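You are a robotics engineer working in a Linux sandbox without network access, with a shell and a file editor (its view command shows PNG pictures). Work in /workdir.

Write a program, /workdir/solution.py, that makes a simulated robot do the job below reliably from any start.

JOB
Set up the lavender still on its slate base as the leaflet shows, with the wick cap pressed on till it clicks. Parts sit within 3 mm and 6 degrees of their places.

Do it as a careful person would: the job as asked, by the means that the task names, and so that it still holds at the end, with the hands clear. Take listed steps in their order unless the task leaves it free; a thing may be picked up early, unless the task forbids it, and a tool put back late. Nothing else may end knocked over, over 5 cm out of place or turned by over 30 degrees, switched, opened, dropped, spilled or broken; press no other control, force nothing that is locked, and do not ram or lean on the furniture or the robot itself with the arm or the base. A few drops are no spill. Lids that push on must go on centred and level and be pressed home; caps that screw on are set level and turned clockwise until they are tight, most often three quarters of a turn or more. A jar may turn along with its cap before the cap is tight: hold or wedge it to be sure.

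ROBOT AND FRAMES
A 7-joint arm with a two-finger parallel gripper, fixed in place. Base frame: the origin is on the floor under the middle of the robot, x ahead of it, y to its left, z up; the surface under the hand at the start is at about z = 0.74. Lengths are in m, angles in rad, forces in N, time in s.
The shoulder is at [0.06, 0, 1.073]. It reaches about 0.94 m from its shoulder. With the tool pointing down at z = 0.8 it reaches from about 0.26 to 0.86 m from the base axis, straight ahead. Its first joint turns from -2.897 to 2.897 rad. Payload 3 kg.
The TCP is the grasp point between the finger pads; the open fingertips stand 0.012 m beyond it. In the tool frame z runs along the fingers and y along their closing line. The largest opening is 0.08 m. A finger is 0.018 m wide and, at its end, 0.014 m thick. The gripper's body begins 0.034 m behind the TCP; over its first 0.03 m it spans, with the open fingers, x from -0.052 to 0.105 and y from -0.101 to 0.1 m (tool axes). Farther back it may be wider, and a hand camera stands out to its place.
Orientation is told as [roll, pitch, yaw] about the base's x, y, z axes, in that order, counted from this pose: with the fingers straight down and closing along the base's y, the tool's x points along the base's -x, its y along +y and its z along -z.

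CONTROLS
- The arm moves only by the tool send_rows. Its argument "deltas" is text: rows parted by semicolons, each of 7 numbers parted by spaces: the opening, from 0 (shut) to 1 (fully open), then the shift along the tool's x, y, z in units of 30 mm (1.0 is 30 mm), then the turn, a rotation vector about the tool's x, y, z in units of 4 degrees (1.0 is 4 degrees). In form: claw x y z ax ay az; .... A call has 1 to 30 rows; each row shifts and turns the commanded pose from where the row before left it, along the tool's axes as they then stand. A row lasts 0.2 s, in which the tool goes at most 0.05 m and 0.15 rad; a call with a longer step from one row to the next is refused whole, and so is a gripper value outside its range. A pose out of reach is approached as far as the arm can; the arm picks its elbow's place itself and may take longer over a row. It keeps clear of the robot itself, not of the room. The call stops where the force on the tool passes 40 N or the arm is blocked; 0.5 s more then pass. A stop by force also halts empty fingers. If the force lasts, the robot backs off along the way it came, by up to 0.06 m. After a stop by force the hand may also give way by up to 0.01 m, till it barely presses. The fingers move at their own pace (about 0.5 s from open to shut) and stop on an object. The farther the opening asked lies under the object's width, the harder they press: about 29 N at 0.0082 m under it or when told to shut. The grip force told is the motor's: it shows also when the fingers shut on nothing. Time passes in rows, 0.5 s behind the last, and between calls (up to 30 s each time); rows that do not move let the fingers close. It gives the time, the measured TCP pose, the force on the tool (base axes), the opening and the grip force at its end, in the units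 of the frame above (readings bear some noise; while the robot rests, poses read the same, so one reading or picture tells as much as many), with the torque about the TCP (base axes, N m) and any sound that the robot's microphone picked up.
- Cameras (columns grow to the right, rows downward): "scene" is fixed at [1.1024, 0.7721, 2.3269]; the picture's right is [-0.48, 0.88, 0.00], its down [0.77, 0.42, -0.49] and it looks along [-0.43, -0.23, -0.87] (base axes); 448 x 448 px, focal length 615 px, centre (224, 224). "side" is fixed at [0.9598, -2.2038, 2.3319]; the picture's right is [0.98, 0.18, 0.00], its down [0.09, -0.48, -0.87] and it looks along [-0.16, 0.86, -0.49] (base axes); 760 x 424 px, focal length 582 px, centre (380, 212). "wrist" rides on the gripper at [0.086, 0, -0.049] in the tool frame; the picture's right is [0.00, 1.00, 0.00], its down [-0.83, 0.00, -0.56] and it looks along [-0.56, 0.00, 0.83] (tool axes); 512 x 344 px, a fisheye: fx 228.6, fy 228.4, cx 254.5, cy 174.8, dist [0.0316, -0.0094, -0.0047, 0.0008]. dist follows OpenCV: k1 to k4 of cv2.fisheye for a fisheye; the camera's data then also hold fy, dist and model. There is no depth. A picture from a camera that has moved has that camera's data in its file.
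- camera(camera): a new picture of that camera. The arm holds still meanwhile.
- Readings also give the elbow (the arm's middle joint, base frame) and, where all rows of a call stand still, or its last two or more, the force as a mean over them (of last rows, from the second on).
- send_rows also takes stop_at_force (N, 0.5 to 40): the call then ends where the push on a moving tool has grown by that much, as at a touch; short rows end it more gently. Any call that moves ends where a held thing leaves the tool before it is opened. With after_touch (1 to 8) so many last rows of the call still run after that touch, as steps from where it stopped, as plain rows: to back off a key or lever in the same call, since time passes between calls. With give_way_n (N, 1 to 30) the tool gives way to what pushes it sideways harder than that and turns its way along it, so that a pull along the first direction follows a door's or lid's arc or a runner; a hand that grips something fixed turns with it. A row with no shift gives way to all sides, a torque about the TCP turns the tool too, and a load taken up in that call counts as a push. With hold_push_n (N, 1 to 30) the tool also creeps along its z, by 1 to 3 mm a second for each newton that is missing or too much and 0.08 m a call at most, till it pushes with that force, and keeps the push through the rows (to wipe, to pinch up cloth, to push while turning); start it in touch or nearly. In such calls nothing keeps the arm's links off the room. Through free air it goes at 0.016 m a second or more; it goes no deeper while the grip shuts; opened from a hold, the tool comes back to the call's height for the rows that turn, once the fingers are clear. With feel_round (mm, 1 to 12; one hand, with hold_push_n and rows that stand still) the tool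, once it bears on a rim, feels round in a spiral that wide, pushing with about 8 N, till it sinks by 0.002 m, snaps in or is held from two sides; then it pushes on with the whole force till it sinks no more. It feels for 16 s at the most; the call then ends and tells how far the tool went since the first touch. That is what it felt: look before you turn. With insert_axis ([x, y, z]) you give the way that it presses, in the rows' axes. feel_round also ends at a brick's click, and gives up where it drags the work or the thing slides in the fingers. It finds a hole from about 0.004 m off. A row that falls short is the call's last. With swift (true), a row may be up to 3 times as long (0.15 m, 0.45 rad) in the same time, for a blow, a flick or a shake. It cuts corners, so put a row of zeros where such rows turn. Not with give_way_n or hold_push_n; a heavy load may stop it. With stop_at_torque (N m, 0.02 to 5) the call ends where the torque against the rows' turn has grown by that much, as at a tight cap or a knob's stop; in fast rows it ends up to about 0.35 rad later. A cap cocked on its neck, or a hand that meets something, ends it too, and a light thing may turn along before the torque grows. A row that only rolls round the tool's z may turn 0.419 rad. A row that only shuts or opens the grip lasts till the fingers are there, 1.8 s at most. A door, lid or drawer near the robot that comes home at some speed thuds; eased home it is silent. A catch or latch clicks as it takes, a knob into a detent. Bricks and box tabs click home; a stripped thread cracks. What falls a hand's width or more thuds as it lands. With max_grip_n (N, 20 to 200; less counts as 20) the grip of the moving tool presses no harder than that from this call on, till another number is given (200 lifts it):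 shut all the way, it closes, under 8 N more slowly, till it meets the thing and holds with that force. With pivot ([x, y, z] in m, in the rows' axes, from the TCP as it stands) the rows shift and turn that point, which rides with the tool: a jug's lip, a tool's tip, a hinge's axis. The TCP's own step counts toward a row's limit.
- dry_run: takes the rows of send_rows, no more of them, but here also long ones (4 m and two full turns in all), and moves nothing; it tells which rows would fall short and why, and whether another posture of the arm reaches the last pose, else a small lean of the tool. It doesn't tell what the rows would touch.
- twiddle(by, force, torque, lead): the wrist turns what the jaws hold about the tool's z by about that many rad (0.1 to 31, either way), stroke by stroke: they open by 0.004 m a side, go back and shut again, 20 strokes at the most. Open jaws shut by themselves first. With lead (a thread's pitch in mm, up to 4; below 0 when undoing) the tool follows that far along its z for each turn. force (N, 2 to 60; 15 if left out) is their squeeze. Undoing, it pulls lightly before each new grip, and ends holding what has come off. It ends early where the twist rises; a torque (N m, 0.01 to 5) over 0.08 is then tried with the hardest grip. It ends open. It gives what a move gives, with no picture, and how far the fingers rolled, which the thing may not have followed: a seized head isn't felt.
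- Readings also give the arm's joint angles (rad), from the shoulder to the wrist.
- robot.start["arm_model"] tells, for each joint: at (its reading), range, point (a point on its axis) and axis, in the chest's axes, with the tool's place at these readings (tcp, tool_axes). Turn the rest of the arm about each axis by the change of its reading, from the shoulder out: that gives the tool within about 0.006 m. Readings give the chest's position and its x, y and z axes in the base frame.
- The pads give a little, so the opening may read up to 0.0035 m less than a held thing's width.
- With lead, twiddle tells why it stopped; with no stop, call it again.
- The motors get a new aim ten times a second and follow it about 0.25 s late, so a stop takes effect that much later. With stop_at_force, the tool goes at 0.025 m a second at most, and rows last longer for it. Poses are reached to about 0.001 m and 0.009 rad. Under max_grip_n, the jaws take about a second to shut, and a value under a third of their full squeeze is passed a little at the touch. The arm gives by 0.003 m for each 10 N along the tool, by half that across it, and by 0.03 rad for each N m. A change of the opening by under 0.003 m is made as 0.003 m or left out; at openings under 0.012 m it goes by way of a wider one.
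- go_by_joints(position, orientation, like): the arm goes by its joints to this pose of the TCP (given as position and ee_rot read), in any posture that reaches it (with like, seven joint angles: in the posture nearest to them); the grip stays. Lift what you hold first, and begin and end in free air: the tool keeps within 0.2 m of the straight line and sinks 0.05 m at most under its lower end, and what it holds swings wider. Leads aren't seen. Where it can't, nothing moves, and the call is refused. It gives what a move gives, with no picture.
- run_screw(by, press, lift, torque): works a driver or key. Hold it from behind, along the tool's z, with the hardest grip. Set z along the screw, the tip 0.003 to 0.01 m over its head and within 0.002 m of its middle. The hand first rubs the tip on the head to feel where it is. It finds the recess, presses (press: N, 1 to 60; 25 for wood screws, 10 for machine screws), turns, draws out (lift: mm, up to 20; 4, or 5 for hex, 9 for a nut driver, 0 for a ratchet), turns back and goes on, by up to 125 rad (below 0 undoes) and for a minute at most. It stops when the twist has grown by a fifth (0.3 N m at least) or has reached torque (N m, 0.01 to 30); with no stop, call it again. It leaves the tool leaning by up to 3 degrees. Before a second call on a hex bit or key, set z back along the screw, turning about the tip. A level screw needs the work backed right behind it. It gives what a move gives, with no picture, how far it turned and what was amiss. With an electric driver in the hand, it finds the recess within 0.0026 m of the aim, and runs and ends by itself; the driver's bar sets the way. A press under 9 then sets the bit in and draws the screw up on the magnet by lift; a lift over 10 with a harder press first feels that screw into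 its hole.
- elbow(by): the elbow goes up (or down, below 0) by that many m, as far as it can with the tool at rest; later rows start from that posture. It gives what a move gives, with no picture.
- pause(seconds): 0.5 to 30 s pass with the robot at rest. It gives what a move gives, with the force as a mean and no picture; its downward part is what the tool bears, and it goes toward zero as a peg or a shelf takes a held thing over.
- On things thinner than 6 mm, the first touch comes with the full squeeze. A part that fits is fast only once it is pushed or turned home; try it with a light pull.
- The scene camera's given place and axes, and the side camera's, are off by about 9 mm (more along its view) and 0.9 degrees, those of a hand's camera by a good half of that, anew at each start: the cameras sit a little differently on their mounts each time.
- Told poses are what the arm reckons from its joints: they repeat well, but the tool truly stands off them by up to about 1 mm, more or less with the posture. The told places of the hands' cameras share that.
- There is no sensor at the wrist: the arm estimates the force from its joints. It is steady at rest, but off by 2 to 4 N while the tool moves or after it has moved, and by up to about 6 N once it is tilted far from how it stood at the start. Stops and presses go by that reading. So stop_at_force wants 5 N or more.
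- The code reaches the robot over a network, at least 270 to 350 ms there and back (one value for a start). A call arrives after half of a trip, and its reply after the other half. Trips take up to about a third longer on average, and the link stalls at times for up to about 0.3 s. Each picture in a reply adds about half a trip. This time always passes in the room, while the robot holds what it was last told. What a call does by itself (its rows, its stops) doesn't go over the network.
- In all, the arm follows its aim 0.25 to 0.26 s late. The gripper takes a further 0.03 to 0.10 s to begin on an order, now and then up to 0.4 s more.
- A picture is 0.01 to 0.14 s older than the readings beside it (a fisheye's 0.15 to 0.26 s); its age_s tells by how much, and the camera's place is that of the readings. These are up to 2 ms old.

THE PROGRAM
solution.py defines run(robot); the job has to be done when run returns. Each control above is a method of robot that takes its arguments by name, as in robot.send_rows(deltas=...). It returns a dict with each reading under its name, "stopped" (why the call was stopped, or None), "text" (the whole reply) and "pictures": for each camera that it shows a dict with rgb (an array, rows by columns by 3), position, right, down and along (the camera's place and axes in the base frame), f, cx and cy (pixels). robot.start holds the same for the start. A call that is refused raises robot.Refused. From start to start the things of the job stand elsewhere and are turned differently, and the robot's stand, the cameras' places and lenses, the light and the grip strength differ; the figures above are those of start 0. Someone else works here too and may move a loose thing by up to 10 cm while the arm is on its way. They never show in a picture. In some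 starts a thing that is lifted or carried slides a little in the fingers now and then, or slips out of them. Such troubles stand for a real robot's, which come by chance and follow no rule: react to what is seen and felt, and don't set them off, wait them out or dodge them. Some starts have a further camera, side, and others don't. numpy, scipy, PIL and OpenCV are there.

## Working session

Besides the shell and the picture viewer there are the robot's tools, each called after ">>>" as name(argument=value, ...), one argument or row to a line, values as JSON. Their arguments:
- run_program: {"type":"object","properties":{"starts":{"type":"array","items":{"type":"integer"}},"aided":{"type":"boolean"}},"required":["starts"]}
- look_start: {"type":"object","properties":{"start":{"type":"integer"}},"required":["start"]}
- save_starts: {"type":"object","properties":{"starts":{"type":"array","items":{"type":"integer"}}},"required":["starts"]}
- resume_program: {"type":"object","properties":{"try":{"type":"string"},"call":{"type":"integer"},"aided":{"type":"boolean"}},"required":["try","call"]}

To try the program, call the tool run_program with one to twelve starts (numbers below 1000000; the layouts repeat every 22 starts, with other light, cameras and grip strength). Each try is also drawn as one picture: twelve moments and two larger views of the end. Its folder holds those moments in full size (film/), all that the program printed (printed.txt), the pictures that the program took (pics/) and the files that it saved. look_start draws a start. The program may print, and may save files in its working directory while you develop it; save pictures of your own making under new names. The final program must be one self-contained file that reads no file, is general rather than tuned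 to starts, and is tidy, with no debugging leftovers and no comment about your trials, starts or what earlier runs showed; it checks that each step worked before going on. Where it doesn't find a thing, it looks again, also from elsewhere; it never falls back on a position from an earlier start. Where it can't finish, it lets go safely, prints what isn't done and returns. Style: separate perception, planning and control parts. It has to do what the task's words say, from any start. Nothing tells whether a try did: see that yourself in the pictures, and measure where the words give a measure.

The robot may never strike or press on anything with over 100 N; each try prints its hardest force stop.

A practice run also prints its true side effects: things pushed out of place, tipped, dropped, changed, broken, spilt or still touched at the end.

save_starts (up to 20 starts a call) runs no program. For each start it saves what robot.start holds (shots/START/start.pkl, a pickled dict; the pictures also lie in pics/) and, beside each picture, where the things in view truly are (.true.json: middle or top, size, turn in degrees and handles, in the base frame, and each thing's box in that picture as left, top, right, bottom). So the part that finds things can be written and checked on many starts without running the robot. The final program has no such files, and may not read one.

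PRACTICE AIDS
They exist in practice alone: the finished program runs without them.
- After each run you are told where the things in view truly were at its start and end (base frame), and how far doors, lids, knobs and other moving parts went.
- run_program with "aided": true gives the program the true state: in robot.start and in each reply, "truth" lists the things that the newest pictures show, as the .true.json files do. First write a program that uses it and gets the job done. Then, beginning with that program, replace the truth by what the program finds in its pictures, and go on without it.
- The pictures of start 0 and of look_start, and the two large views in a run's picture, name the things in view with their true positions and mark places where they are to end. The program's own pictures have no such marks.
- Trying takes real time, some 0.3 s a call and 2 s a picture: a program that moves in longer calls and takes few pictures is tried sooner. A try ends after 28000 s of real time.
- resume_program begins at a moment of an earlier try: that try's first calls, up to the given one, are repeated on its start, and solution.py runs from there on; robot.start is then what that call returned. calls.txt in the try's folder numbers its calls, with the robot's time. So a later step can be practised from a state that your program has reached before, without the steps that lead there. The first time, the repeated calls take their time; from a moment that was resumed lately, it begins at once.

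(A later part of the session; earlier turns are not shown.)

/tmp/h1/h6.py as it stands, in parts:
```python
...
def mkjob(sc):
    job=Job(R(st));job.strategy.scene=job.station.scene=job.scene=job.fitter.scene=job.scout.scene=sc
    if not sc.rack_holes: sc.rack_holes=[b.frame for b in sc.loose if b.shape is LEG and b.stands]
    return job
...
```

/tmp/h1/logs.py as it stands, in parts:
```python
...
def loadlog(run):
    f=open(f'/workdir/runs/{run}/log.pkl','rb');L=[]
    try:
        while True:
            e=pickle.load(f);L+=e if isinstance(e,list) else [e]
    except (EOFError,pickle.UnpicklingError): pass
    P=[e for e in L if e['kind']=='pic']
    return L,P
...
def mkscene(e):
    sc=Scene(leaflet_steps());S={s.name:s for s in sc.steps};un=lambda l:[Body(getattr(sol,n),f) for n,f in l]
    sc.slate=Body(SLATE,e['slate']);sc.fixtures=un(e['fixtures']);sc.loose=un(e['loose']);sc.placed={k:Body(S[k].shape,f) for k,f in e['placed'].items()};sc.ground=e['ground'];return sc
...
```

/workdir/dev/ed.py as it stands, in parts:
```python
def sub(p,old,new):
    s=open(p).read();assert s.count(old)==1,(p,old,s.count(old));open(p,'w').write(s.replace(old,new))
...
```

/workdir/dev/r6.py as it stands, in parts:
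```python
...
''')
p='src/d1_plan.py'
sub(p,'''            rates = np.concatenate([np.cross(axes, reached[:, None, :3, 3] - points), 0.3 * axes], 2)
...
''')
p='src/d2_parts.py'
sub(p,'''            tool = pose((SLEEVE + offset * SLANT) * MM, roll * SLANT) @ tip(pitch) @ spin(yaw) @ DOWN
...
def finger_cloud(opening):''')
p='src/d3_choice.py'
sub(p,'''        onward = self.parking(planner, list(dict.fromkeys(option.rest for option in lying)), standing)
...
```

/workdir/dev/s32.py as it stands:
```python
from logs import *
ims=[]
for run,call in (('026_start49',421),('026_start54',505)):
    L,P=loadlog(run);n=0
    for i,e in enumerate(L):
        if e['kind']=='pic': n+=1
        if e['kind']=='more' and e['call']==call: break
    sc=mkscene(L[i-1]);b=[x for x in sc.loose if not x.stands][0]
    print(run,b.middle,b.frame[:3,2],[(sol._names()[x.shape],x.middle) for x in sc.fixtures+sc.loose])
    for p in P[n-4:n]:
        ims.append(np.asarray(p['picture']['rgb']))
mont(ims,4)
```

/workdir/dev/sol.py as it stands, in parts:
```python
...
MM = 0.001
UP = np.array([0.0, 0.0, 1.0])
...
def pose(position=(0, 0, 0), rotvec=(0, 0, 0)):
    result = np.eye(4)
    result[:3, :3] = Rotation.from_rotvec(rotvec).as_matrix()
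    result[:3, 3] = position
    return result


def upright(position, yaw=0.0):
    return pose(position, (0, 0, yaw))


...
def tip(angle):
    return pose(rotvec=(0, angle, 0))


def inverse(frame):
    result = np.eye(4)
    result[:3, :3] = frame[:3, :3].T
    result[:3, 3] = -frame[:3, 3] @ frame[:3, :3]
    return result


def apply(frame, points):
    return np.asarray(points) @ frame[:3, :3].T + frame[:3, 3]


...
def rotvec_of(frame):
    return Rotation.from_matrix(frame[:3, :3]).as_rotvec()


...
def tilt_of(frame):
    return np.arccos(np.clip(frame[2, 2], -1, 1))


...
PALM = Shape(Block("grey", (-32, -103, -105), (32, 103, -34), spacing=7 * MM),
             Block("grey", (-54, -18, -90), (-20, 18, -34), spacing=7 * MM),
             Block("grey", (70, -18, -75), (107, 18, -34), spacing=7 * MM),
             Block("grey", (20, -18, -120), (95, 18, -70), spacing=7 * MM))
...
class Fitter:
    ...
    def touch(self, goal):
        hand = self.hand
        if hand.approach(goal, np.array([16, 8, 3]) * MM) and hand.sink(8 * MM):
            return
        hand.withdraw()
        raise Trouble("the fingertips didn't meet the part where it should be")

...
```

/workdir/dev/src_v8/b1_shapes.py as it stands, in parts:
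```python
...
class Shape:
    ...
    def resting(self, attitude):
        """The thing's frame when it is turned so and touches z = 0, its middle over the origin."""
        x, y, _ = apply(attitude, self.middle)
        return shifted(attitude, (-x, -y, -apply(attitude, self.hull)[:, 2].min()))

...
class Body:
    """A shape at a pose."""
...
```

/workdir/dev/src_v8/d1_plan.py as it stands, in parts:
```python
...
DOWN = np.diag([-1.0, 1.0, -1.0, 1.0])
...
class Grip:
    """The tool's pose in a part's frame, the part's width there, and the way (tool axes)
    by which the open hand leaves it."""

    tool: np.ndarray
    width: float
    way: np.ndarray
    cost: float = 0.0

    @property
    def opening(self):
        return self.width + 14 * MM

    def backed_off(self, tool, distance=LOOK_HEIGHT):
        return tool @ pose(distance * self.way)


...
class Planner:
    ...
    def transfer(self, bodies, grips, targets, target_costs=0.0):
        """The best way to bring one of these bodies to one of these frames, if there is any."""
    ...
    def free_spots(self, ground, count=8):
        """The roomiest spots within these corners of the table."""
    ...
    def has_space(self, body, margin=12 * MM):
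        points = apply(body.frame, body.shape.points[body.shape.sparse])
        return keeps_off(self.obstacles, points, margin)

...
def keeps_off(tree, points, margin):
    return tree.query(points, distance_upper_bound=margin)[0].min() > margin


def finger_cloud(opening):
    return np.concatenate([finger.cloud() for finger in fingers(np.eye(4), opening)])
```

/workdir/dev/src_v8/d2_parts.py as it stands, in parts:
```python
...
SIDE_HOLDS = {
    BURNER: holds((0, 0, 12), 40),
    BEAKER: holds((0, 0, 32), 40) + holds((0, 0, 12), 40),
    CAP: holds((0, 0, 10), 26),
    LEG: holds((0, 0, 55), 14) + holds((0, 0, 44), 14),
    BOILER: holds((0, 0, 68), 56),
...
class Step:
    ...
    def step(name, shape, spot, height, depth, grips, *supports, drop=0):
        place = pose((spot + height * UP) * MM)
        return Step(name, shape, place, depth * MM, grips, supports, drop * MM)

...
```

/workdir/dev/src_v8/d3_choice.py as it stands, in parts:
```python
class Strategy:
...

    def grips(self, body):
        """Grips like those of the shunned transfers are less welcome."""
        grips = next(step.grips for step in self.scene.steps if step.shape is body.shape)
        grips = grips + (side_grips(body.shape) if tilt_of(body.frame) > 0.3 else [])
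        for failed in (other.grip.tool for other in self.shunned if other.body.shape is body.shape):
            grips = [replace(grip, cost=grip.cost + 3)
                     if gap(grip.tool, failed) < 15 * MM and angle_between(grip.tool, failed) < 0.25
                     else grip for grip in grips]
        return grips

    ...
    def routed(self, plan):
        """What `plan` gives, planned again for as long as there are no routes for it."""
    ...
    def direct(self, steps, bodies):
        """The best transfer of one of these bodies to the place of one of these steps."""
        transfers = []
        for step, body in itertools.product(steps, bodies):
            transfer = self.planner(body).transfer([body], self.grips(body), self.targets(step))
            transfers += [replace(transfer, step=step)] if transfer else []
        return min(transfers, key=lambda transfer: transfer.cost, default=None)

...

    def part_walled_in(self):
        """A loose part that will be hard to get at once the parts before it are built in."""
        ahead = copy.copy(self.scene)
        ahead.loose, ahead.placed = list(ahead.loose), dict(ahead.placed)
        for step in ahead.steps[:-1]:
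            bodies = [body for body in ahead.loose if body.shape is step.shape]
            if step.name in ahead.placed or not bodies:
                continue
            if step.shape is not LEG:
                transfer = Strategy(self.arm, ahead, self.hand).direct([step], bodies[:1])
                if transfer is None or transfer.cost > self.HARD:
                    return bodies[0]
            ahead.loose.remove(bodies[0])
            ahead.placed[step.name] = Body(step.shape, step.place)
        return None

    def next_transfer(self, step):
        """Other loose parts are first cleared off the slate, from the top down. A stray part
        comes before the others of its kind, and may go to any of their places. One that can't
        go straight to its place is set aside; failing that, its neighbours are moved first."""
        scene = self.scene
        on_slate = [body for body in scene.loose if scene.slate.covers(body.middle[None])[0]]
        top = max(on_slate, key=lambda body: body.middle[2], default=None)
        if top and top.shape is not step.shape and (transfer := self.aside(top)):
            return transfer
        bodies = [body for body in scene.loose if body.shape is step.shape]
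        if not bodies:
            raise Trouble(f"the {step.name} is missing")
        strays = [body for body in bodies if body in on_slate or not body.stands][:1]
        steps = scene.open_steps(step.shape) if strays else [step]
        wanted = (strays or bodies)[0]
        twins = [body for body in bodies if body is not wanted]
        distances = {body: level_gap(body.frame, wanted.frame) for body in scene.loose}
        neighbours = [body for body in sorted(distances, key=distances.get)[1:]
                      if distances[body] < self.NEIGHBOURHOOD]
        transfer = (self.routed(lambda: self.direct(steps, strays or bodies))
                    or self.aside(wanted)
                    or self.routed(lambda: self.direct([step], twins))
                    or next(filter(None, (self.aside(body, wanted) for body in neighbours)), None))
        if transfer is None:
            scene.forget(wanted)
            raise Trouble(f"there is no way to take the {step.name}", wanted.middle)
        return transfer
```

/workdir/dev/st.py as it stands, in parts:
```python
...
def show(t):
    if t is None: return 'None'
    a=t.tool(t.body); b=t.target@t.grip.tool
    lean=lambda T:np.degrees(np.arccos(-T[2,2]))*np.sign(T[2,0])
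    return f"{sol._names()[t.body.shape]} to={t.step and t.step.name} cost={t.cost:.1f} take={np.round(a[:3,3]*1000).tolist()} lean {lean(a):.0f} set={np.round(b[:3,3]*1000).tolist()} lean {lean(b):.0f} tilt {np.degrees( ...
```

```bash
cd /workdir/dev; cat src/c4_scene.py; sed -n 150,300p src/b1_shapes.py
```

```text
ON_TABLE = [2 * MM, 2 * MM, 0, 0, 0, 0.005]
IN_SEAT = [2 * MM, 2 * MM, 0.3 * MM, 0.005, 0.005, 0.05]
IN_HAND = [2 * MM, MM, 2 * MM, 0.02, 0.03, 0.04]
ANY_WAY = [4 * MM, 4 * MM, 4 * MM, 0.12, 0.12, 0.12]
SITS_WELL = 0.8
CLOSE_BY = 0.09
FLAT_TOP = 18 * MM
# The least share of its outline that a picture shows of a part that sits in its place.
LEAST_SHOWN = defaultdict(lambda: 0.55, {COIL: 0.35, CARTRIDGE: 0.35, PIPE: 0.62})


def fit_freely(body, views, others, reach=6 * MM):
    """Fits a body that may have shifted and tilted a little in any way."""
    guess, _ = search(body, views, shifts_within(reach, 1.5 * MM, rise=reach), others)
    return refine(guess, views, ANY_WAY, others, reaches=(5, 4, 3, 2, 1.5, 1.5))


def trued(body, views, others=()):
    """Only its spoke tells exactly how the coil is turned: it runs along the streaks of light
    and shade that the views show there. Other bodies stay as they are."""
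    if body.shape is not COIL:
        return body
    axis = np.linspace(*SPOKE, 70)[8:-18] * MM
    frames = [body.frame @ spin(turn) for turn in np.radians(np.arange(-12, 12.1, 0.5))]
    sharpness = np.zeros(len(frames))
    for view in views:
        seen = view.sees(apply(body.frame, axis + 3.5 * MM * UP), [body, *others])
        for index, frame in enumerate(frames if seen.mean() > 0.5 else []):
            line = apply(frame, axis[seen])
            across = unit(np.cross(line[-1] - line[0], view.eye - line))
            strip = line + np.linspace(-5, 5, 26)[:, None, None] * MM * across
            slopes = np.diff(sample(view.rgb, view.project(strip)), axis=0)
            slopes /= np.hypot(np.linalg.norm(slopes, axis=2, keepdims=True), 12)
            sharpness[index] += np.sum(slopes.mean(1) ** 2)
    if sharpness.max() <= 1.3 * np.median(sharpness):
        return body
    return Body(COIL, frames[sharpness.argmax()])


def turned_in_hand(load):
    """Frames to which the load may have turned: about the closing line, a ring also about
    its own axis, and the pipe round the stretch that is held."""
    frames, twists = [load.frame], np.radians(range(-4, 5, 2))
    if load.shape is RING:
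        frames = [load.frame @ spin(twist) for twist in twists]
    if load.shape is PIPE:
        spine = apply(load.frame, PIPE.solids[0].spine.data)
        first, second = spine[np.linalg.norm(spine[:-1], axis=1).argmin():][:2]
        frames = [turned(load.frame, twist * unit(second - first), first) for twist in twists]
    return [tip(pitch) @ frame for frame in frames for pitch in np.radians(range(-8, 9, 2))]


def fit_load(load, view, others, touched):
    """Where the view shows the load, which may have slid or turned between the pads. A load
    that hangs under them hardly turns unless it has touched something."""
    local = copy.copy(view)
    local.tool, local.camera = np.eye(4), inverse(view.tool) @ view.camera
    others = [Body(other.shape, inverse(view.tool) @ other.frame) for other in others]
    down = -upward(view.tool)
    steadiness = 0.008 if touched or load.shape in (RING, PIPE) else 0.04

    def doubt(body):
        """How unusual such a slide is."""
        slide = body.frame @ inverse(load.frame)
        shift = slide[:3, 3] / MM
        drop, aside = shift @ down, abs(np.cross(shift, down)[1])
        return (0.002 * abs(drop) + 0.02 * max(-drop, 0) + 0.008 * aside
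                + steadiness * abs(np.degrees(rotvec_of(slide)[1])))

    def weighed(guess):
        body, shown = refine(guess, [local], IN_HAND, others, reaches=(3, 3, 2, 2, 1.5, 1.5))
        merit = 0.6 * shown + 0.4 * search(body, [local], np.zeros((1, 3)), others)[1]
        return body, merit - doubt(body) - 0.03 * (guess is not load)

    along_pads = grid(np.arange(-9, 9.1, 0.7), [0], np.arange(-4, 12.1, 0.7)).reshape(-1, 3) * MM
    finds = [search(Body(load.shape, frame), [local], along_pads, others)
             for frame in turned_in_hand(load)]
    finds = sorted(finds, key=lambda find: doubt(find[0]) - find[1])[:7]
    finds += [search(load, [local], np.outer(np.arange(depth, depth + 10, 0.5), down) * MM, others)
              for depth in (1.5, 11.5, 21.5)]
    fits = [weighed(guess) for guess in (load, *(body for body, _ in finds))]
    body, merit = best_of(fits)  # DEV
    body = trued(best_of(fits)[0], [local], others)
    dev_note("load", held=load, kept=fits[0][1], merit=merit, slid=body.frame @ inverse(load.frame), most=body.farthest_from(load) * 1000)  # DEV
    return body if body.farthest_from(load) > 1.6 * MM else load


def misfit(frame, place, shape):
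    """How far a part is from its place, as a share of what the job allows."""
    off = inverse(place) @ frame
    yaw = wrapped(yaw_of(off), shape.period) if shape.period else 0
    distance = np.linalg.norm(apply(off, shape.middle) - shape.middle)
    return max(distance / (3 * MM), np.hypot(tilt_of(off), yaw) / np.radians(6))


def in_sight(body, views, others):
    """The views that show enough of the body's outline to judge it by."""
    near = [view for view in nearest_views(views, body, 4)
            if np.linalg.norm(view.eye - body.middle) < 0.5]
    return [view for view in near if Outline(view, body, others).outer.sum() > 30]


def rests_of(shape):
    """The shape in each way that it may come to rest, on the table or on something flat."""
    if shape is LEG:
        standing = [laid_out(LEG).frame]
    else:
        standing = [upright(height * UP) for height in (0, FLAT_TOP) if shape is not PIPE]
    lying = [raised(rest, height) for rest in shape.fallen_rests() for height in (0, FLAT_TOP)]
    return [Body(shape, frame) for frame in standing + lying]


def fit_colours(body, views):
    """Shifts and turns the body in any way till the views show its colours best."""
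    shape, random = body.shape, np.random.default_rng(0)
    picks = {colour: random.choice(np.flatnonzero(shape.colours == colour), 60)
             for colour in np.unique(shape.colours)}
    for spread in (1, 0.8, 0.6, 0.4, 0.3, 0.2):
        changes = spread * random.normal(size=(400, 6)) * np.repeat([6 * MM, 0.22], 3)
        frames = np.array([body.moved(change).frame for change in changes])
        scores = np.zeros(len(frames))
        for (colour, pick), view in itertools.product(picks.items(), views):
            points, normals = (vectors[pick] @ frames[:, :3, :3].swapaxes(1, 2)
                               for vectors in (shape.points, shape.normals))
            points += frames[:, None, :3, 3]
            facing = np.sum(normals * unit(view.eye - points), -1) > 0
            odds = sample(view.odds[colour], view.project(points))
            weight = np.sqrt(np.mean(shape.colours == colour))
            scores += weight * (odds * facing).sum(1) / (facing.sum(1) + 1)
        body = body.moved(changes[np.argsort(-scores)[:12]].mean(0))
    return body


def propped(body, views, others):
    """The best fit near this body that needn't rest flat; it counts a little less."""
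    views = nearest_views(views, body, 4)

    def weighed(frame):
        fitted, shown = fit_freely(Body(body.shape, frame), views, others, reach=4 * MM)
        return fitted, shown * np.sqrt(colour_share(fitted, views, others)) - 0.08

    fits = [weighed(body.frame), weighed(fit_colours(body, views).frame)]
    if body.shape in (RING, COIL):
        rolls = np.arange(0.5, body.shape.period, 0.5)
        fits += [weighed(fits[1][0].frame @ spin(roll)) for roll in rolls]
    return best_of(fits + [weighed(best_of(fits)[0].frame @ spin(roll)) for roll in (-0.2, 0, 0.2)])


def mouth_shown(beaker, views):
    """How clearly the beaker is darker inside its rim, where the views look into it. The near
    part of the rim doesn't count, as it can't be told from the wall under it."""
    circle = heading(np.linspace(0, 2 * np.pi, 24, endpoint=False))
    marks = apply(beaker.frame, (np.array([18.5, 13])[:, None, None] * circle + 42 * UP) * MM)
    evidence = 0.0
    for view in nearest_views(views, beaker, 4):
        toward = unit(apply(inverse(beaker.frame), view.eye) - 42 * MM * UP)
        far = circle @ unit(toward * [1, 1, 0]) < 0.5
        rim, inside = tint(sample(view.rgb, view.project(marks[:, far])))[..., 0].mean(1)
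        evidence += (rim - inside - 0.19) * max(toward[2], 0)
    return evidence


def right_way_round(body, views):
    """The beaker's outline is nearly the same from either end, so its mouth has to tell.
    Other bodies stay as they are."""
    if body.shape is not BEAKER:
        return body
    flipped = Body(BEAKER, body.frame @ turned(np.eye(4), (0, np.pi, 0), BEAKER.middle))
    return max(body, flipped, key=lambda way: mouth_shown(way, views))


def looks_right(part, view, others):
    """Whether a placed part whose outline tells too little also has the right look."""
    if part.shape is BEAKER:
        return mouth_shown(part, [view]) > 0.1
    return part.shape is not CARTRIDGE or colour_share(part, [view], others) >= 0.5


def is_possible(body, others):
    """The models of the slate and the holders have no holes, so a part may stand in those."""
    return not any(body.runs_into(other) for other in around(body.frame, others)
                   if not (other.shape in (SLATE, RACK, STAND) and tilt_of(body.frame) < 0.15))


def stray_fits(volume, views, shape, others, seeds):
    """Fits for a part that may have fallen or been moved. `seeds` are frames worth trying."""
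    flat = [body for body in others if body.shape in (SLATE, RACK)]
    bodies = [Body(shape, frame) for frame in seeds]
    for rest in rests_of(shape):
        is_raised = rest.footprint[0, 2] > 5 * MM
        bodies += [body for body in volume.candidates(rest, 30, [])
                   if any(base.covers(body.middle[None])[0] for base in flat) == is_raised][:4]
    fits = [weigh(body, views, around(body.frame, others)) for body in bodies]
    fits = [(body, quality * (0.88 if tilt_of(body.frame) > 2.4 else 1)) for body, quality in fits]
    best = []
    for body, quality in sorted(fits, key=lambda fit: -fit[1]):
        if any(np.linalg.norm(body.middle - other.middle) < shape.extent for other, _ in best):
            continue
        options = [(body, quality)]
        if len(best) < 3 and 0.12 < quality < 0.72 and len(nearest_views(views, body, 2)) == 2:
            options.append(propped(body, views, around(body.frame, others)))
        options = [fit for fit in options if is_possible(fit[0], others)]
        if options:
            best.append(best_of(options))
    return [(right_way_round(body, views), quality) for body, quality in best]


class Scene:
    """What is known of the things on the table. Placed parts count from the slate."""

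    def __init__(self, steps):
        self.steps, self.slate, self.ground = steps, None, None
        self.fixtures, self.loose, self.placed, self.finished = [], [], {}, set()
        self.rack_holes, self.last_rests = [], defaultdict(list)
        self.leads, self.hunches = [], []

    @property
    def level(self):
        return self.slate.frame[2, 3] if self.slate else TABLE_LEVEL

    def built(self, *without):
        return [Body(part.shape, self.slate.frame @ part.frame)
                for name, part in self.placed.items() if name not in without]

    def bodies(self, *without):
        """All that is known, except these loose bodies and the parts placed in these steps."""
        known = [self.slate, *self.fixtures, *self.loose, *self.built(*without)]
        return [body for body in known if body not in (None, *without)]

    def near(self, frame, *without):
        return around(frame, self.bodies(*without))

    def loose_near(self, body):
        """The loose body that now stands for this one."""
        return min((other for other in self.loose if other.shape is body.shape),
                   key=lambda other: gap(other.frame, body.frame))

    def missing(self):
        """The steps whose parts are neither in their places nor known to lie about."""
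        stock, missing = Counter(body.shape for body in self.loose), []
        for step in self.steps:
            stock[step.shape] -= step.name not in self.placed
            if step.name not in self.placed and stock[step.shape] < 0:
                missing.append(step)
        return missing

    def open_steps(self, shape):
        """The steps for parts of this shape whose places are empty and ready."""
        return [step for step in self.steps if step.shape is shape and step.name not in self.placed
                and all(name in self.placed for name in step.supports)]

    def empty_holders(self, shape):
        """The frames in which a part that can't stand by itself can be put away. The coil's
        socket holds the pipe by its long end, whichever way the other end points."""
        holders = self.rack_holes if shape is LEG else []
        if shape is PIPE:
            holders = [body.frame for body in self.fixtures if body.shape is STAND]
            yaws = yaw_of(self.slate.frame) + np.radians(range(45, 316, 15))
            holders += [upright(body.frame[:3, 3] + 72 * MM * UP, yaw) @ pose(-DROP * MM)
                        for body in self.built() if body.shape is COIL for yaw in yaws]
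        return [frame for frame in holders
                if not any(body.stands and gap(body.frame, frame) < 10 * MM for body in self.loose)]

    def seat(self, step):
        """The step's place, moved along with what it rests on where that stands clearly off."""
        places = {other.name: other.place for other in self.steps}
        offsets = [(self.placed[name].frame - places[name])[:3, 3] * [1, 1, 0]
                   for name in step.supports]
        offset = np.mean(offsets or [np.zeros(3)], 0)
        return shifted(step.place, unit(offset) * max(np.linalg.norm(offset) - 0.7 * MM, 0))

    def aim(self, step):
        """What a placed part is judged against. The cap centres itself on the burner."""
        return self.seat(step) if step.shape is CAP else step.place

    def forget(self, body):
        """Stops counting on a loose body, but keeps its frame as one worth trying."""
        self.loose.remove(body)
        self.last_rests[body.shape].append(body.frame)

    def take_stock(self, views, middle, reach):
        """Brings the loose things up to date with views of a stretch of the table. Tells
        whether everything is accounted for; if not, `leads` holds fits to look at closely."""
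        volume = ColourVolume(views, middle, reach, self.level)
        if not self.still_there(self.slate, views):
            slate = find_slate(volume, views)
            if slate is None:
                return False
            self.slate = slate
        self.fixtures = [body for body in self.fixtures
                         if body.shape is RACK or self.still_there(body, views)]
        if not self.fixture(LEAFLET):
            self.fixtures += filter(None, [find_leaflet(volume, views, [self.slate])])
        for body in [body for body in self.loose if not self.still_there(body, views)]:
< truncated lines 297-304 >
...PE_IN_STAND] * (PIPE in wanted)
        self.leads = [fit for fit in self.leads if fit[0].shape in wanted and fit[1] > WORTH_A_LOOK
                      and is_possible(fit[0], self.loose)]
        dev_scene(self)  # DEV
        return not wanted

    def inspect_near(self, views, spot):
        """Measures the placed parts near a spot that nothing stands over, from the top down."""
        slate = self.still_there(self.slate, views)
        if slate is None:
            return
        dev_note("slate2", slate=slate, was=self.slate, most=slate.farthest_from(self.slate) * 1000)  # DEV
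        is_close = level_gap(slate.frame, pose(spot)) < 1.5 * CLOSE_BY
        if slate.farthest_from(self.slate) > (1 if is_close else 4) * MM:
            self.slate = slate
        for step in reversed(self.steps):
            if (step.name in self.placed and not self.is_covered(step)
                    and level_gap(self.slate.frame @ step.place, pose(spot)) < 2 * CLOSE_BY):
                self.inspect(step, views)

    def is_covered(self, step):
        """Whether another placed part rests on this one or stands over it."""
        return any(step.name in other.supports
                   or (level_gap(other.place, step.place) < MM
                       and other.place[2, 3] > step.place[2, 3])
                   for other in self.steps if other.name in self.placed)

    def fixture(self, shape):
        return next((body for body in self.fixtures if body.shape is shape), None)

    def still_there(self, body, views):
        """The body as the views show it, if they do. None if they show that it is gone."""
        others = self.bodies(body)
        views = in_sight(body, views, others)
        seen, quality = settle(body, views, 3 * MM, others) if len(views) > 1 else (body, 1.0)
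        if quality < 0.5: dev_note("doubt", shape=_names()[body.shape], body=body, quality=quality)  # DEV
        return seen if quality > PLAUSIBLE else None

    def inspect(self, step, views):
        """Measures a placed part. One that sits badly counts as loose again; one that isn't
        there counts as missing."""
        part = Body(step.shape, self.slate.frame @ self.placed[step.name].frame)
        others, finished = self.near(part.frame, step.name), step.name in self.finished
        views = in_sight(part, views, others)
        if len(views) < 2:
            return
        if step.drop:
            self.inspect_fallen(step, views, others)
            return
        (seated, seated_shown), (free, free_shown) = (refine(part, views, IN_SEAT, others),
                                                      fit_freely(part, views, others))
        seen = free if free_shown > seated_shown + 0.1 else seated
        seen = right_way_round(trued(seen, views, others), views)
        off = misfit(seen.frame, self.slate.frame @ self.aim(step), step.shape)
        dev_note("inspect", name=step.name, seated_shown=seated_shown, free_shown=free_shown, off=off, part=inverse(self.slate.frame @ step.place) @ seen.frame)  # DEV
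        if max(seated_shown, free_shown) < (0.25 if finished else LEAST_SHOWN[step.shape]):
            self.unplace(step)
        elif off > (1.0 if finished else SITS_WELL):
            self.unplace(step)
            self.loose.append(seen)
        else:
            frame = shifted(part.frame, seen.middle - part.middle)
            self.placed[step.name] = Body(step.shape, inverse(self.slate.frame) @ frame)

    def inspect_fallen(self, step, views, others):
        """A part that was let fall into its place may stand there or lie on its side."""
        place, lying = self.slate.frame @ step.place, step.shape.resting(tip(np.pi / 2))
        seen, quality = best_of(
            settle(Body(step.shape, frame), views, 6 * MM, others, turn=np.pi / 2)
            for frame in (place, place @ lying, place @ spin(np.pi) @ lying))
        dev_note("fallen", quality=quality, part=inverse(place) @ seen.frame)  # DEV
        if quality < PLAUSIBLE:
            self.unplace(step)
            return
        self.placed[step.name] = Body(step.shape, inverse(self.slate.frame) @ seen.frame)
        if misfit(seen.frame, place, step.shape) > 1:
            self.finished.discard(step.name)

    def unplace(self, step):
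        del self.placed[step.name]
        self.finished.discard(step.name)

    def set_stand(self, frame):
        self.fixtures = [body for body in self.fixtures if body.shape is not STAND]
        self.fixtures.append(Body(STAND, frame))

    def find_laid_out(self, volume, views):
        """Looks for the parts as they stand at the start."""
        wanted = [PIPE_IN_STAND if step.shape is PIPE else step.shape for step in self.missing()]
        found, doubtful = find_parts(volume, views, wanted, self.bodies())
        self.leads += doubtful
        for body in found:
            if body.shape is PIPE_IN_STAND:
                self.set_stand(body.frame)
                body = Body(PIPE, body.frame)
            self.loose.append(body)
        if not self.missing():
            self.rack_holes = [body.frame for body in self.loose if body.shape is LEG]
            legs = np.array(self.rack_holes)[:, :2, 3]
            x, y = np.linalg.svd(legs - legs.mean(0))[2][0]
            self.fixtures.append(Body(RACK, upright((*legs.mean(0), self.level), np.arctan2(y, x))))
            self.ground = np.array([body.middle[:2] for body in self.bodies()])

    def find_stray(self, shape, views, middle, reach):
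        """Looks for a missing part, wherever and however it lies. Only a good fit near the
        middle of the views is taken; poorer ones there are kept as hunches."""
        known = [body for body in self.bodies() if body.shape is not STAND]
        views = [unexplained(view, known) for view in views]
        volume = ColourVolume(views, middle, reach, self.level)
        seeds = [self.slate.frame @ step.place for step in self.open_steps(shape)]
        seeds += self.last_rests[shape][-3:] + self.rack_holes * (shape is LEG)
        if shape is PIPE:
            for body in find_parts(volume, views, [PIPE_IN_STAND], known)[0]:
                self.set_stand(body.frame)
                seeds.append(body.frame)
        fits = stray_fits(volume, views, shape, self.bodies(), seeds)
        close = [fit for fit in fits if np.linalg.norm(fit[0].middle[:2] - middle[:2]) < CLOSE_BY]
        dev_note("stray", shape=_names()[shape], body=best_of(fits)[0], quality=best_of(fits)[1], close=best_of(close)[1], middle=np.array(middle))  # DEV
        body, quality = best_of(close)
        if quality > CERTAIN:
            self.accept(body)
        else:
            self.leads += fits
            self.hunches += close

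    def accept(self, body):
        """Counts a part that was found as placed if it is in a place of its kind, else as loose."""
        for step in self.open_steps(body.shape):
            off = misfit(body.frame, self.slate.frame @ step.place, body.shape)
            if off < (2 if step.drop else SITS_WELL):
                self.placed[step.name] = Body(body.shape, inverse(self.slate.frame) @ body.frame)
                return
        self.loose.append(body)

    def go_by_hunches(self):
        """Takes the best hunches for the missing parts. Tells whether none is missing then."""
        for step in self.missing():
            body, quality = best_of(fit for fit in self.hunches if fit[0].shape is step.shape
                                    and is_possible(fit[0], self.loose))
            if quality > SURE:
                self.accept(body)
        return not self.missing()
        return np.array([spin(angle) for angle in angles])

    @functools.cache
    def symmetries(self):
        """The motions after which the thing is the same again."""
        flipped = turned(np.eye(4), (0, np.pi, 0), self.middle) @ self.turns()
        return np.concatenate([self.turns(), flipped][:1 + self.reversible])

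    def resting(self, attitude):
        """The thing's frame when it is turned so and touches z = 0, its middle over the origin."""
        x, y, _ = apply(attitude, self.middle)
        return shifted(attitude, (-x, -y, -apply(attitude, self.hull)[:, 2].min()))

    @functools.cache
    def stable_tilts(self, roll=0.0):
        """The tilts at which the thing comes to rest, each with how far from it the thing
        still falls back."""
        tilts = np.radians(np.arange(181))
        hull = apply(spin(roll), self.hull - self.cloud.mean(0))
        heights = np.array([-apply(tip(tilt), hull)[:, 2].min() for tilt in tilts])
        peaks = tilts[heights == ndimage.maximum_filter1d(heights, 7, mode="mirror")]
        dips = tilts[heights == ndimage.minimum_filter1d(heights, 15, mode="mirror")]
        dips = dips[dips < 2] if self.reversible else dips
        return [(tilt, np.abs(peaks - tilt).min()) for tilt in dips]

    @functools.cache
    def fallen_rests(self):
        """The thing's frames when it lies on z = 0 otherwise than on its foot. A round
        thing may also balance on its widest part."""
        rolls = (np.pi / 2, -np.pi / 2) if self.period else (0.0,)
        attitudes = [(tilt, roll) for roll in rolls
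                     for tilt, _ in self.stable_tilts(roll) if tilt > 1]
        if not self.period and all(abs(tilt - np.pi / 2) > 0.1 for tilt, _ in attitudes):
            attitudes.append((np.pi / 2, 0.0))
        return [self.resting(tip(tilt) @ spin(roll)) for tilt, roll in attitudes]

    def blocks(self, starts, directions):
        """Which of these rays run through the thing."""
        with np.errstate(divide="ignore", invalid="ignore"):
            planes = (np.array([self.low, self.high])[:, None] - starts) / directions
        enter = np.maximum(planes.min(0).max(1), 0.5 * MM)
        length = np.maximum(np.nan_to_num(planes.max(0).min(1) - enter), 0)
        counts = np.ceil(length / (1.5 * MM)).astype(int)
        ray = np.repeat(np.arange(len(starts)), counts)
        step = np.arange(len(ray)) - np.repeat(np.cumsum(counts) - counts, counts)
        samples = starts[ray] + (enter[ray] + step * 1.5 * MM)[:, None] * directions[ray]
        blocked = np.zeros(len(starts), bool)
        for solid in self.solids:
            blocked[ray[solid.holds(samples)]] = True
        return blocked

    def edges(self, eye):
        """Points of the creases and contours as seen from `eye`, hidden ones too, each
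        with the direction across its edge."""
        facing = np.sum(self.normals * (eye - self.points), 1)
        first, second = self.links[facing[self.links[:, 0]] * facing[self.links[:, 1]] < 0].T
        share = (facing[first] / (facing[first] - facing[second]))[:, None]
        points = self.points[first] * (1 - share) + self.points[second] * share
        across = self.normals[first] * (1 - share) + self.normals[second] * share
        crease_across = np.cross(self.crease_lines, eye - self.crease_points)
        return (np.concatenate([points, self.crease_points]),
                unit(np.concatenate([across, crease_across])))


def thinned(points, cell):
    """Indices that keep one point in each cell of this size."""
    return np.unique(np.floor(points / cell).astype(int), axis=0, return_index=True)[1]


class Body:
    """A shape at a pose."""

    def __init__(self, shape, frame):
        self.shape, self.frame = shape, frame
        self.middle = apply(frame, shape.middle)
        self.stands = tilt_of(frame) < 0.01

    def moved(self, change):
        """The body after a shift and a turn (base axes) about its middle."""
        return Body(self.shape, shifted(turned(self.frame, change[3:], self.middle), change[:3]))

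    def blocks(self, starts, directions):
        back = inverse(self.frame)
        return self.shape.blocks(apply(back, starts), directions @ back[:3, :3].T)

    def cloud(self):
        return apply(self.frame, self.shape.cloud)

    def farthest_from(self, other):
        """How far, at the most and along any axis, a point of the body is from the other's."""
        hull = self.shape.hull
        return np.abs(apply(self.frame, hull) - apply(other.frame, hull)).max()

    def rolled(self, rotvec):
        """The body after a turn (base axes) about its bulk, resting as low as before."""
        body = Body(self.shape, turned(self.frame, rotvec, self.cloud().mean(0)))
        return Body(self.shape, raised(body.frame, self.footprint[0, 2] - body.footprint[0, 2]))

    def lies_like(self, other):
        """Whether the two bodies rest on the same side."""
        return ((self.frame @ self.shape.symmetries())[:, 2, :3] @ other.frame[2, :3]).max() > 0.95

    def same_as(self, other):
        return (np.linalg.norm(self.middle - other.middle) < MM and self.lies_like(other)
                and abs(self.frame[:3, 2] @ other.frame[:3, 2] - 1) < 0.01)

    def runs_into(self, other):
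        """Whether the two bodies would take up the same space."""
        shape = self.shape
        inner = (shape.points - 2.5 * MM * shape.normals)[shape.sparse]
        inner = apply(inverse(other.frame) @ self.frame, inner)
        return np.any([solid.holds(inner) for solid in other.shape.solids], 0).mean() > 0.04

    def footprint(self):
        """The corners of the body's outline as seen from above, at the level of its foot."""
        corners = apply(self.frame, self.shape.hull)
        corners[:, 2] = corners[:, 2].min()
        return corners[ConvexHull(corners[:, :2]).vertices]

    def covers(self, points):
        """Which points lie within the footprint."""
        sides = np.roll(self.footprint, -1, 0) - self.footprint
        return (np.cross(sides, points[:, None] - self.footprint)[..., 2] >= 0).all(1)

    def probes(self):
        """Points on the lower part of the skin, most on what shows from above, and points
        just off it; each with the skin's colour."""
        shape, up = self.shape, self.frame[2, :3]
        points, normals = shape.points[shape.sparse], shape.normals[shape.sparse]
        exposed = ~shape.blocks(points + MM * normals, np.broadcast_to(up + 1e-6, points.shape))
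        exposed &= apply(self.frame, points)[:, 2] < 0.12
        weights = np.cumsum((0.25 + (normals @ up).clip(-0.25)) * exposed)
        chosen = np.searchsorted(weights, np.linspace(0, weights[-1], 82)[1:-1])
        colours = shape.colours[shape.sparse][chosen]
        aside = points[chosen] + 10 * MM * normals[chosen]
        free = shape.tree.query(aside)[0] > 8 * MM
        return ((apply(self.frame, points[chosen]), colours),
                (apply(self.frame, aside[free]), colours[free]))


def disc(radius, low, high):
    return [(0, low), (radius, low), (radius, high), (0, high)]


def hoop(inner, outer, low, high):
    return [(inner, low), (outer, low), (outer, high), (inner, high)]


def cup(inner, outer, low, floor, high):
    return [(0, low), (outer, low), (outer, high), (inner, high), (inner, floor), (0, floor)]
```

```bash
cd /workdir/dev; cat logs.py; python s32.py; ls q*.py; cat q5.py
```

```text
from tools import *
import glob
TN={'burner':'spirit burner','beaker':'small beaker','wick cap':'wick cap','flame ring':'trivet ring','drop ring':'trivet ring','boiler':'copper boiler','bucket':'cooling bucket','column':'copper column','coil':'cooling coil','cartridge':'lavender cartridge','head':'onion head','pipe':'swan neck pipe',**{f'leg {i}':'iron leg' for i in range(1,7)}}
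def loadlog(run):
    f=open(f'/workdir/runs/{run}/log.pkl','rb');L=[]
    try:
        while True:
            e=pickle.load(f);L+=e if isinstance(e,list) else [e]
    except (EOFError,pickle.UnpicklingError): pass
    P=[e for e in L if e['kind']=='pic']
    return L,P
def mkview(e,P=None,table=None):
    v=View(e['picture'],e['tool'],e['opening'],P[-1]['mount'] if P else e['mount']);v.raw=e
    if table is None and P: table=P[-1].get('table')
    if table is not None: v.odds=colour_odds(v,table)
    return v
def notes(L,kind): return [e for e in L if e['kind']==kind]
def pic(P,tag,n=-1): return [e for e in P if e['tag']==tag][n]

def pics(P,tag,step=None): return [e for e in P if e['tag']==tag and step in (None,e.get('step'))]
def mkscene(e):
    sc=Scene(leaflet_steps());S={s.name:s for s in sc.steps};un=lambda l:[Body(getattr(sol,n),f) for n,f in l]
    sc.slate=Body(SLATE,e['slate']);sc.fixtures=un(e['fixtures']);sc.loose=un(e['loose']);sc.placed={k:Body(S[k].shape,f) for k,f in e['placed'].items()};sc.ground=e['ground'];return sc
def nudged(b,c): return b.moved(c).frame
026_start49 [0.68 0.41 0.76] [ 0.62  0.58 -0.53] [('LEAFLET', array([0.92, 0.41, 0.88])), ('STAND', array([0.45, 0.82, 0.79])), ('RACK', array([0.21, 0.58, 0.75])), ('PIPE', array([0.45, 0.82, 0.81])), ('HEAD', array([0.68, 0.41, 0.76]))]
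026_start54 [0.76 0.38 0.76] [-0.96 -0.26  0.  ] [('LEAFLET', array([0.89, 0.29, 0.88])), ('STAND', array([0.4 , 0.78, 0.79])), ('RACK', array([0.23, 0.53, 0.75])), ('HEAD', array([0.6 , 0.16, 0.77])), ('PIPE', array([0.4 , 0.78, 0.81])), ('CARTRIDGE', array([0.76, 0.38, 0.76]))]
q1.py
q2.py
q3.py
q4.py
q5.py
q6.py
q7.py
q8.py
q9.py
from st import *
import h6,zlib
def case(run,name,seed):
    rng=np.random.default_rng(zlib.crc32(f'{run}{name}{seed}'.encode()))
    sc=mkscene(pickle.load(open(f'/tmp/sc_{run}.pkl','rb')));job=h6.mkjob(sc);sc.ground=np.array([b.middle[:2] for b in sc.bodies()]);ground0=np.array([b.middle[:2] for b in sc.loose])
    for step in sc.steps:
        body=[b for b in sc.loose if b.shape is step.shape][0]; sc.loose.remove(body)
        if step.name==name: break
        sc.placed[step.name]=Body(step.shape,step.place)
    sh=step.shape; tree=cKDTree(np.concatenate([b.cloud() for b in sc.bodies()]))
    hull=ground0+0.03*unit(ground0-ground0.mean(0)); D=Delaunay(hull)
    rests=[sh.resting(tip(np.pi/2))] if not sh.period else sh.fallen_rests()
    if sh is CAP and rng.random()<0.5: rests=[sh.fallen_rests()[1]]
    if sh in (BEAKER,CARTRIDGE,COLUMN) and rng.random()<0.2: rests=[sh.fallen_rests()[-1]]
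    if sh is COIL: rests=[r for r in rests if tilt_of(r)<2.6]
    if sh is PIPE: rests=[r for r in rests if abs(tilt_of(r)-np.pi/2)<0.3]
    for k in range(2000):
        p=body.middle[:2]+rng.normal(size=2)*(0.05+k*1e-4)
        b=Body(sh,upright((*p,sc.level),rng.uniform(0,6.28))@rests[rng.integers(len(rests))])
        if D.find_simplex(p)>=0 and tree.query(b.cloud())[0].min()>0.003 and not sc.slate.covers(b.middle[None])[0]: break
    sc.loose.append(b); return sc,job,step,b
def play(sc,job,step,verbose=False):
    out=[]
    for k in range(6):
        t0=time.time()
        try: tr=job.strategy.next_transfer(step)
        except Trouble: tr=None
        if verbose: print(show(tr),round(time.time()-t0,1))
        if tr is None: return False,out+['None']
        g=tr.grip; tool=tr.tool(tr.body); sh=tr.body.shape
        ok=job.station.planner().route(job.hand.tool,g.backed_off(tool),g.opening) is not None
        sc.loose.remove(tr.body)
        depth=tr.step.depth if tr.step else 0.014; tgt=raised(tr.target,-tr.step.drop) if tr.step else tr.target
        ok2=job.station.planner().route(raised(tool,0.06),raised(tgt@g.tool,depth+0.03),g.width,Body(sh,inverse(g.tool))) is not None
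        out.append(f"{'' if sh is step.shape else sol._names()[sh][:4]}{np.degrees(tilt_of(tr.body.frame)):.0f}>{'P' if tr.step else round(np.degrees(tilt_of(tr.target)))}{'' if ok else '!r'}{'' if ok2 else '!c'}"+(f"({time.time()-t0:.0f}s)" if time.time()-t0>20 else ''))
        if tr.step: return True,out
        f=tr.target; t=tilt_of(f)
        if t>0.01:
            rest=min([a for a,_ in sh.stable_tilts(np.pi/2*bool(sh.period))]+[np.pi/2],key=lambda a:abs(a-t)*(0.7 if a==0 and sh is not LEG else 1))
            ax=unit(np.cross(UP,f[:3,2])); nb=Body(sh,f).rolled((rest-t)*ax)
        else: nb=Body(sh,f)
        sc.loose.append(nb)
    return False,out
if __name__=='__main__':
    runs=sorted(f[8:-4] for f in glob.glob('/tmp/sc_*.pkl'))[int(sys.argv[2])::int(sys.argv[3])]
    for name in sys.argv[1].split(','):
        name=name.replace('_',' ');good=0;moves=0;bad=[];t0=time.time()
        for run in runs:
            sc,job,step,b=case(run,name,0); ok,out=play(sc,job,step)
            good+=ok;moves+=len(out)*ok
            if not ok or '!' in ' '.join(out) or 's)' in ' '.join(out): bad.append(f"{run}:{' '.join(out)}")
        print(name,f'{good}/{len(runs)} moves {moves/max(good,1):.1f} t{time.time()-t0:.0f}',' | '.join(bad)[:600],flush=True)
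```

```bash
cd /workdir/dev; cp -r src src_v9; cat > e50.py <<'EOF'
from ed import *
sub('src/d1_plan.py','''    """The tool's pose in a part's frame, the part's width there, and the way (tool axes)
    by which the open hand leaves it."""

    tool: np.ndarray
    width: float
    way: np.ndarray
    cost: float = 0.0
''','''    """The tool's pose in a part's frame, the part's width there, the way (tool axes) by which
    the open hand leaves it, and how much narrower the part may turn out."""

    tool: np.ndarray
    width: float
    way: np.ndarray
    cost: float = 0.0
    play: float = 6 * MM
''')
sub('src/d2_parts.py','''@functools.cache
def side_grips(shape):
    """Grips from all round the closing line at which the hand itself clears the part. The
    pads have to reach well past the line that they touch."""
    grips, shortfalls = [], (0, 4, 6, 8, 10, 12.5)
    for hold, width in SIDE_HOLDS.get(shape, []):
        margins = (finger_cloud(width + 14 * MM), 2.5 * MM), (PALM.cloud, 6 * MM)
        for pitch, short in itertools.product(np.radians(range(-180, 180, 5)), shortfalls):
            tool = hold @ tip(pitch) @ pose(short * MM * UP) @ DOWN
            reach = (12 - short) * abs(np.sin(pitch)) + 9 * abs(np.cos(pitch))
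            if reach > 3.9 and all(keeps_off(shape.tree, apply(tool, cloud), margin)
                                   for cloud, margin in margins):
                grips.append(Grip(tool, width, -UP, short / 12))
    return grips
''','''def clears(grip, shape):
    """Whether the open hand itself clears the part."""
    return (keeps_off(shape.tree, apply(grip.tool, finger_cloud(grip.opening)), 2.5 * MM)
            and keeps_off(shape.tree, apply(grip.tool, PALM.cloud), 6 * MM))


@functools.cache
def side_grips(shape):
    """Grips from all round the closing line. The pads have to reach well past the line that
    they touch."""
    grips, shortfalls = [], (0, 4, 6, 8, 10, 12.5)
    for hold, width in SIDE_HOLDS.get(shape, []):
        for pitch, short in itertools.product(np.radians(range(-180, 180, 5)), shortfalls):
            if (12 - short) * abs(np.sin(pitch)) + 9 * abs(np.cos(pitch)) > 3.9:
                tool = hold @ tip(pitch) @ pose(short * MM * UP) @ DOWN
                grips.append(Grip(tool, width, -UP, short / 12))
    return [grip for grip in grips if clears(grip, shape)]


def pinch(shape, tool):
    """The grip on whatever of the shape lies between the pads. None if that is too wide, or
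    so tapered that the pads would slide off it."""
    x, y, z = apply(inverse(tool), shape.points).T
    patches = [y[(np.abs(x - ahead) < 8 * MM) & (np.abs(z - deeper) < 9 * MM)]
               for ahead, deeper in np.array([(0, 2), (0, 7), (-5, 2), (5, 2)]) * MM]
    if min(map(len, patches)) == 0:
        return None
    width, under, behind, ahead = map(np.ptp, patches)
    taper = max(under - width, abs(ahead - behind) / 2)
    if width > 66 * MM or taper > 2 * MM:
        return None
    skew = (ahead + behind) / 2 - width
    centred = tool @ pose((0, patches[0].min() + width / 2, 0))
    return Grip(centred, width, -UP, 0.5 * (taper + abs(skew)) / MM, 0.5 * width)


@functools.cache
def pinches(body):
    """Makeshift grips across the bulk of a fallen body, in any direction. It may turn in them."""
    cloud = body.cloud()
    bulk = cloud.mean(0)
    grips = [pinch(body.shape, inverse(body.frame) @ upright(bulk + rise * UP, yaw) @ tip(pitch) @ DOWN)
             for rise in np.arange(0, cloud[:, 2].max() - bulk[2], 6 * MM)
             for yaw in np.radians(range(0, 360, 10)) for pitch in np.radians(range(-60, 61, 15))]
    return [grip for grip in grips if grip and clears(grip, body.shape)]
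''')
sub('src/d3_choice.py','''    def grips(self, body):
        """Grips like those of the shunned transfers are less welcome."""
        grips = next(step.grips for step in self.scene.steps if step.shape is body.shape)
        grips = grips + (side_grips(body.shape) if tilt_of(body.frame) > 0.3 else [])
        for failed''','''    def grips(self, body):
        grips = next(step.grips for step in self.scene.steps if step.shape is body.shape)
        fallen = tilt_of(body.frame) > 0.3
        return self.weighted(grips + (side_grips(body.shape) if fallen else []), body)

    def weighted(self, grips, body):
        """Grips like those of the shunned transfers are less welcome."""
        for failed''')
sub('src/d3_choice.py','''    def part_walled_in(self):''','''    def fetch(self, body):
        """The transfer that brings a fallen body out into the open, lying as it does."""
        planner, lying = self.planner(body), body.shape.resting(pose(rotvec=rotvec_of(body.frame)))
        frames = [upright(spot, yaw) @ lying for spot in planner.free_spots(self.scene.ground, 4)
                  for yaw in np.radians(range(0, 360, 45))]
        frames = [frame for frame in frames if planner.has_space(Body(body.shape, frame))]
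        if body.stands or not frames:
            return None
        return self.routed(
            lambda: planner.transfer([body], self.weighted(pinches(body), body), frames))

    def part_walled_in(self):''')
sub('src/d3_choice.py','''                    or self.routed(lambda: self.direct([step], twins))
''','''                    or self.routed(lambda: self.direct([step], twins))
                    or self.fetch(wanted)
''')
EOF
python e50.py; sh build.sh; sed -n 140,150p src/b1_shapes.py; cat st.py; cat > s34.py <<'EOF'
from st import *
import h6
for run,call in (('026_start49',421),('026_start54',505)):
    L,P=loadlog(run);n=0
    for i,e in enumerate(L):
        if e['kind']=='more' and e['call']==call: break
    sc=mkscene(L[i-1]);b=[x for x in sc.loose if not x.stands][0];job=h6.mkjob(sc)
    t0=time.time();g=sol.pinches(b);print(run,len(g),round(time.time()-t0,1),np.round(sorted(set(round(x.width*1000) for x in g))))
    t0=time.time();tr=job.strategy.fetch(b);print(show(tr),round(time.time()-t0,1))
    if tr: print(tr.grip.width,tr.grip.cost,tr.tool(b),tr.grip.tool[2,1])
EOF
python s34.py
```

```text
        self.radius = np.linalg.norm(self.points[:, :2], axis=1).max()
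        self.extent = np.linalg.norm(self.points - self.middle, axis=1).max()
        self.sparse = thinned(self.points, max(self.radius / 16, 4 * MM))
        self.cloud = self.points[thinned(self.points, SPACING)]
        self.tree = cKDTree(self.cloud)
        self.hull = self.points[ConvexHull(self.points).vertices]

    @functools.cache
    def turns(self):
        angles = np.arange(0, 6.28, self.period or np.radians(12))
        return np.array([spin(angle) for angle in angles])
from logs import *
import time
def rounds(L):
    out=[]
    for i,e in enumerate(L):
        if e['kind']=='more': out.append((i,L[i-1],e))
    return out
def restore(L,k):
    i,s,m=rounds(L)[k]; sc=mkscene(s); sc.finished=set(m['finished']); sc.rack_holes=m['rack_holes']
    sc.last_rests.update({getattr(sol,n):v for n,v in m['last_rests'].items()})
    arm=Arm(m['start']); return sc,arm,m
def show(t):
    if t is None: return 'None'
    a=t.tool(t.body); b=t.target@t.grip.tool
    lean=lambda T:np.degrees(np.arccos(-T[2,2]))*np.sign(T[2,0])
    return f"{sol._names()[t.body.shape]} to={t.step and t.step.name} cost={t.cost:.1f} take={np.round(a[:3,3]*1000).tolist()} lean {lean(a):.0f} set={np.round(b[:3,3]*1000).tolist()} lean {lean(b):.0f} tilt {np.degrees(tilt_of(t.body.frame)):.0f}->{np.degrees(tilt_of(t.target)):.0f}"
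026_start49 620 0.6 [56 57 58 59 60]
HEAD to=None cost=0.2 take=[679.0, 402.0, 780.0] lean 0 set=[633.0, 178.0, 780.0] lean -0 tilt 122->122 3.3
0.05961824403428878 0.12125398518254143 [[ 0.98 -0.17 -0.    0.68]
 [-0.17 -0.98 -0.    0.4 ]
 [ 0.   -0.   -1.    0.78]
 [ 0.    0.    0.    1.  ]] -0.6753445431630197
026_start54 1116 0.6 [26 27 29 30 31 34 35 36 37 38 39 40 41 42 43 44 45 46 47 48]
CARTRIDGE to=None cost=2.9 take=[759.0, 382.0, 774.0] lean -15 set=[399.0, 579.0, 774.0] lean -15 tilt 90->90 22.6
0.04759259764231036 0.29333329995618296 [[-0.62 -0.77  0.17  0.76]
 [-0.74  0.64  0.2   0.38]
 [-0.26  0.   -0.97  0.77]
 [ 0.    0.    0.    1.  ]] 0.5696389072839343
```

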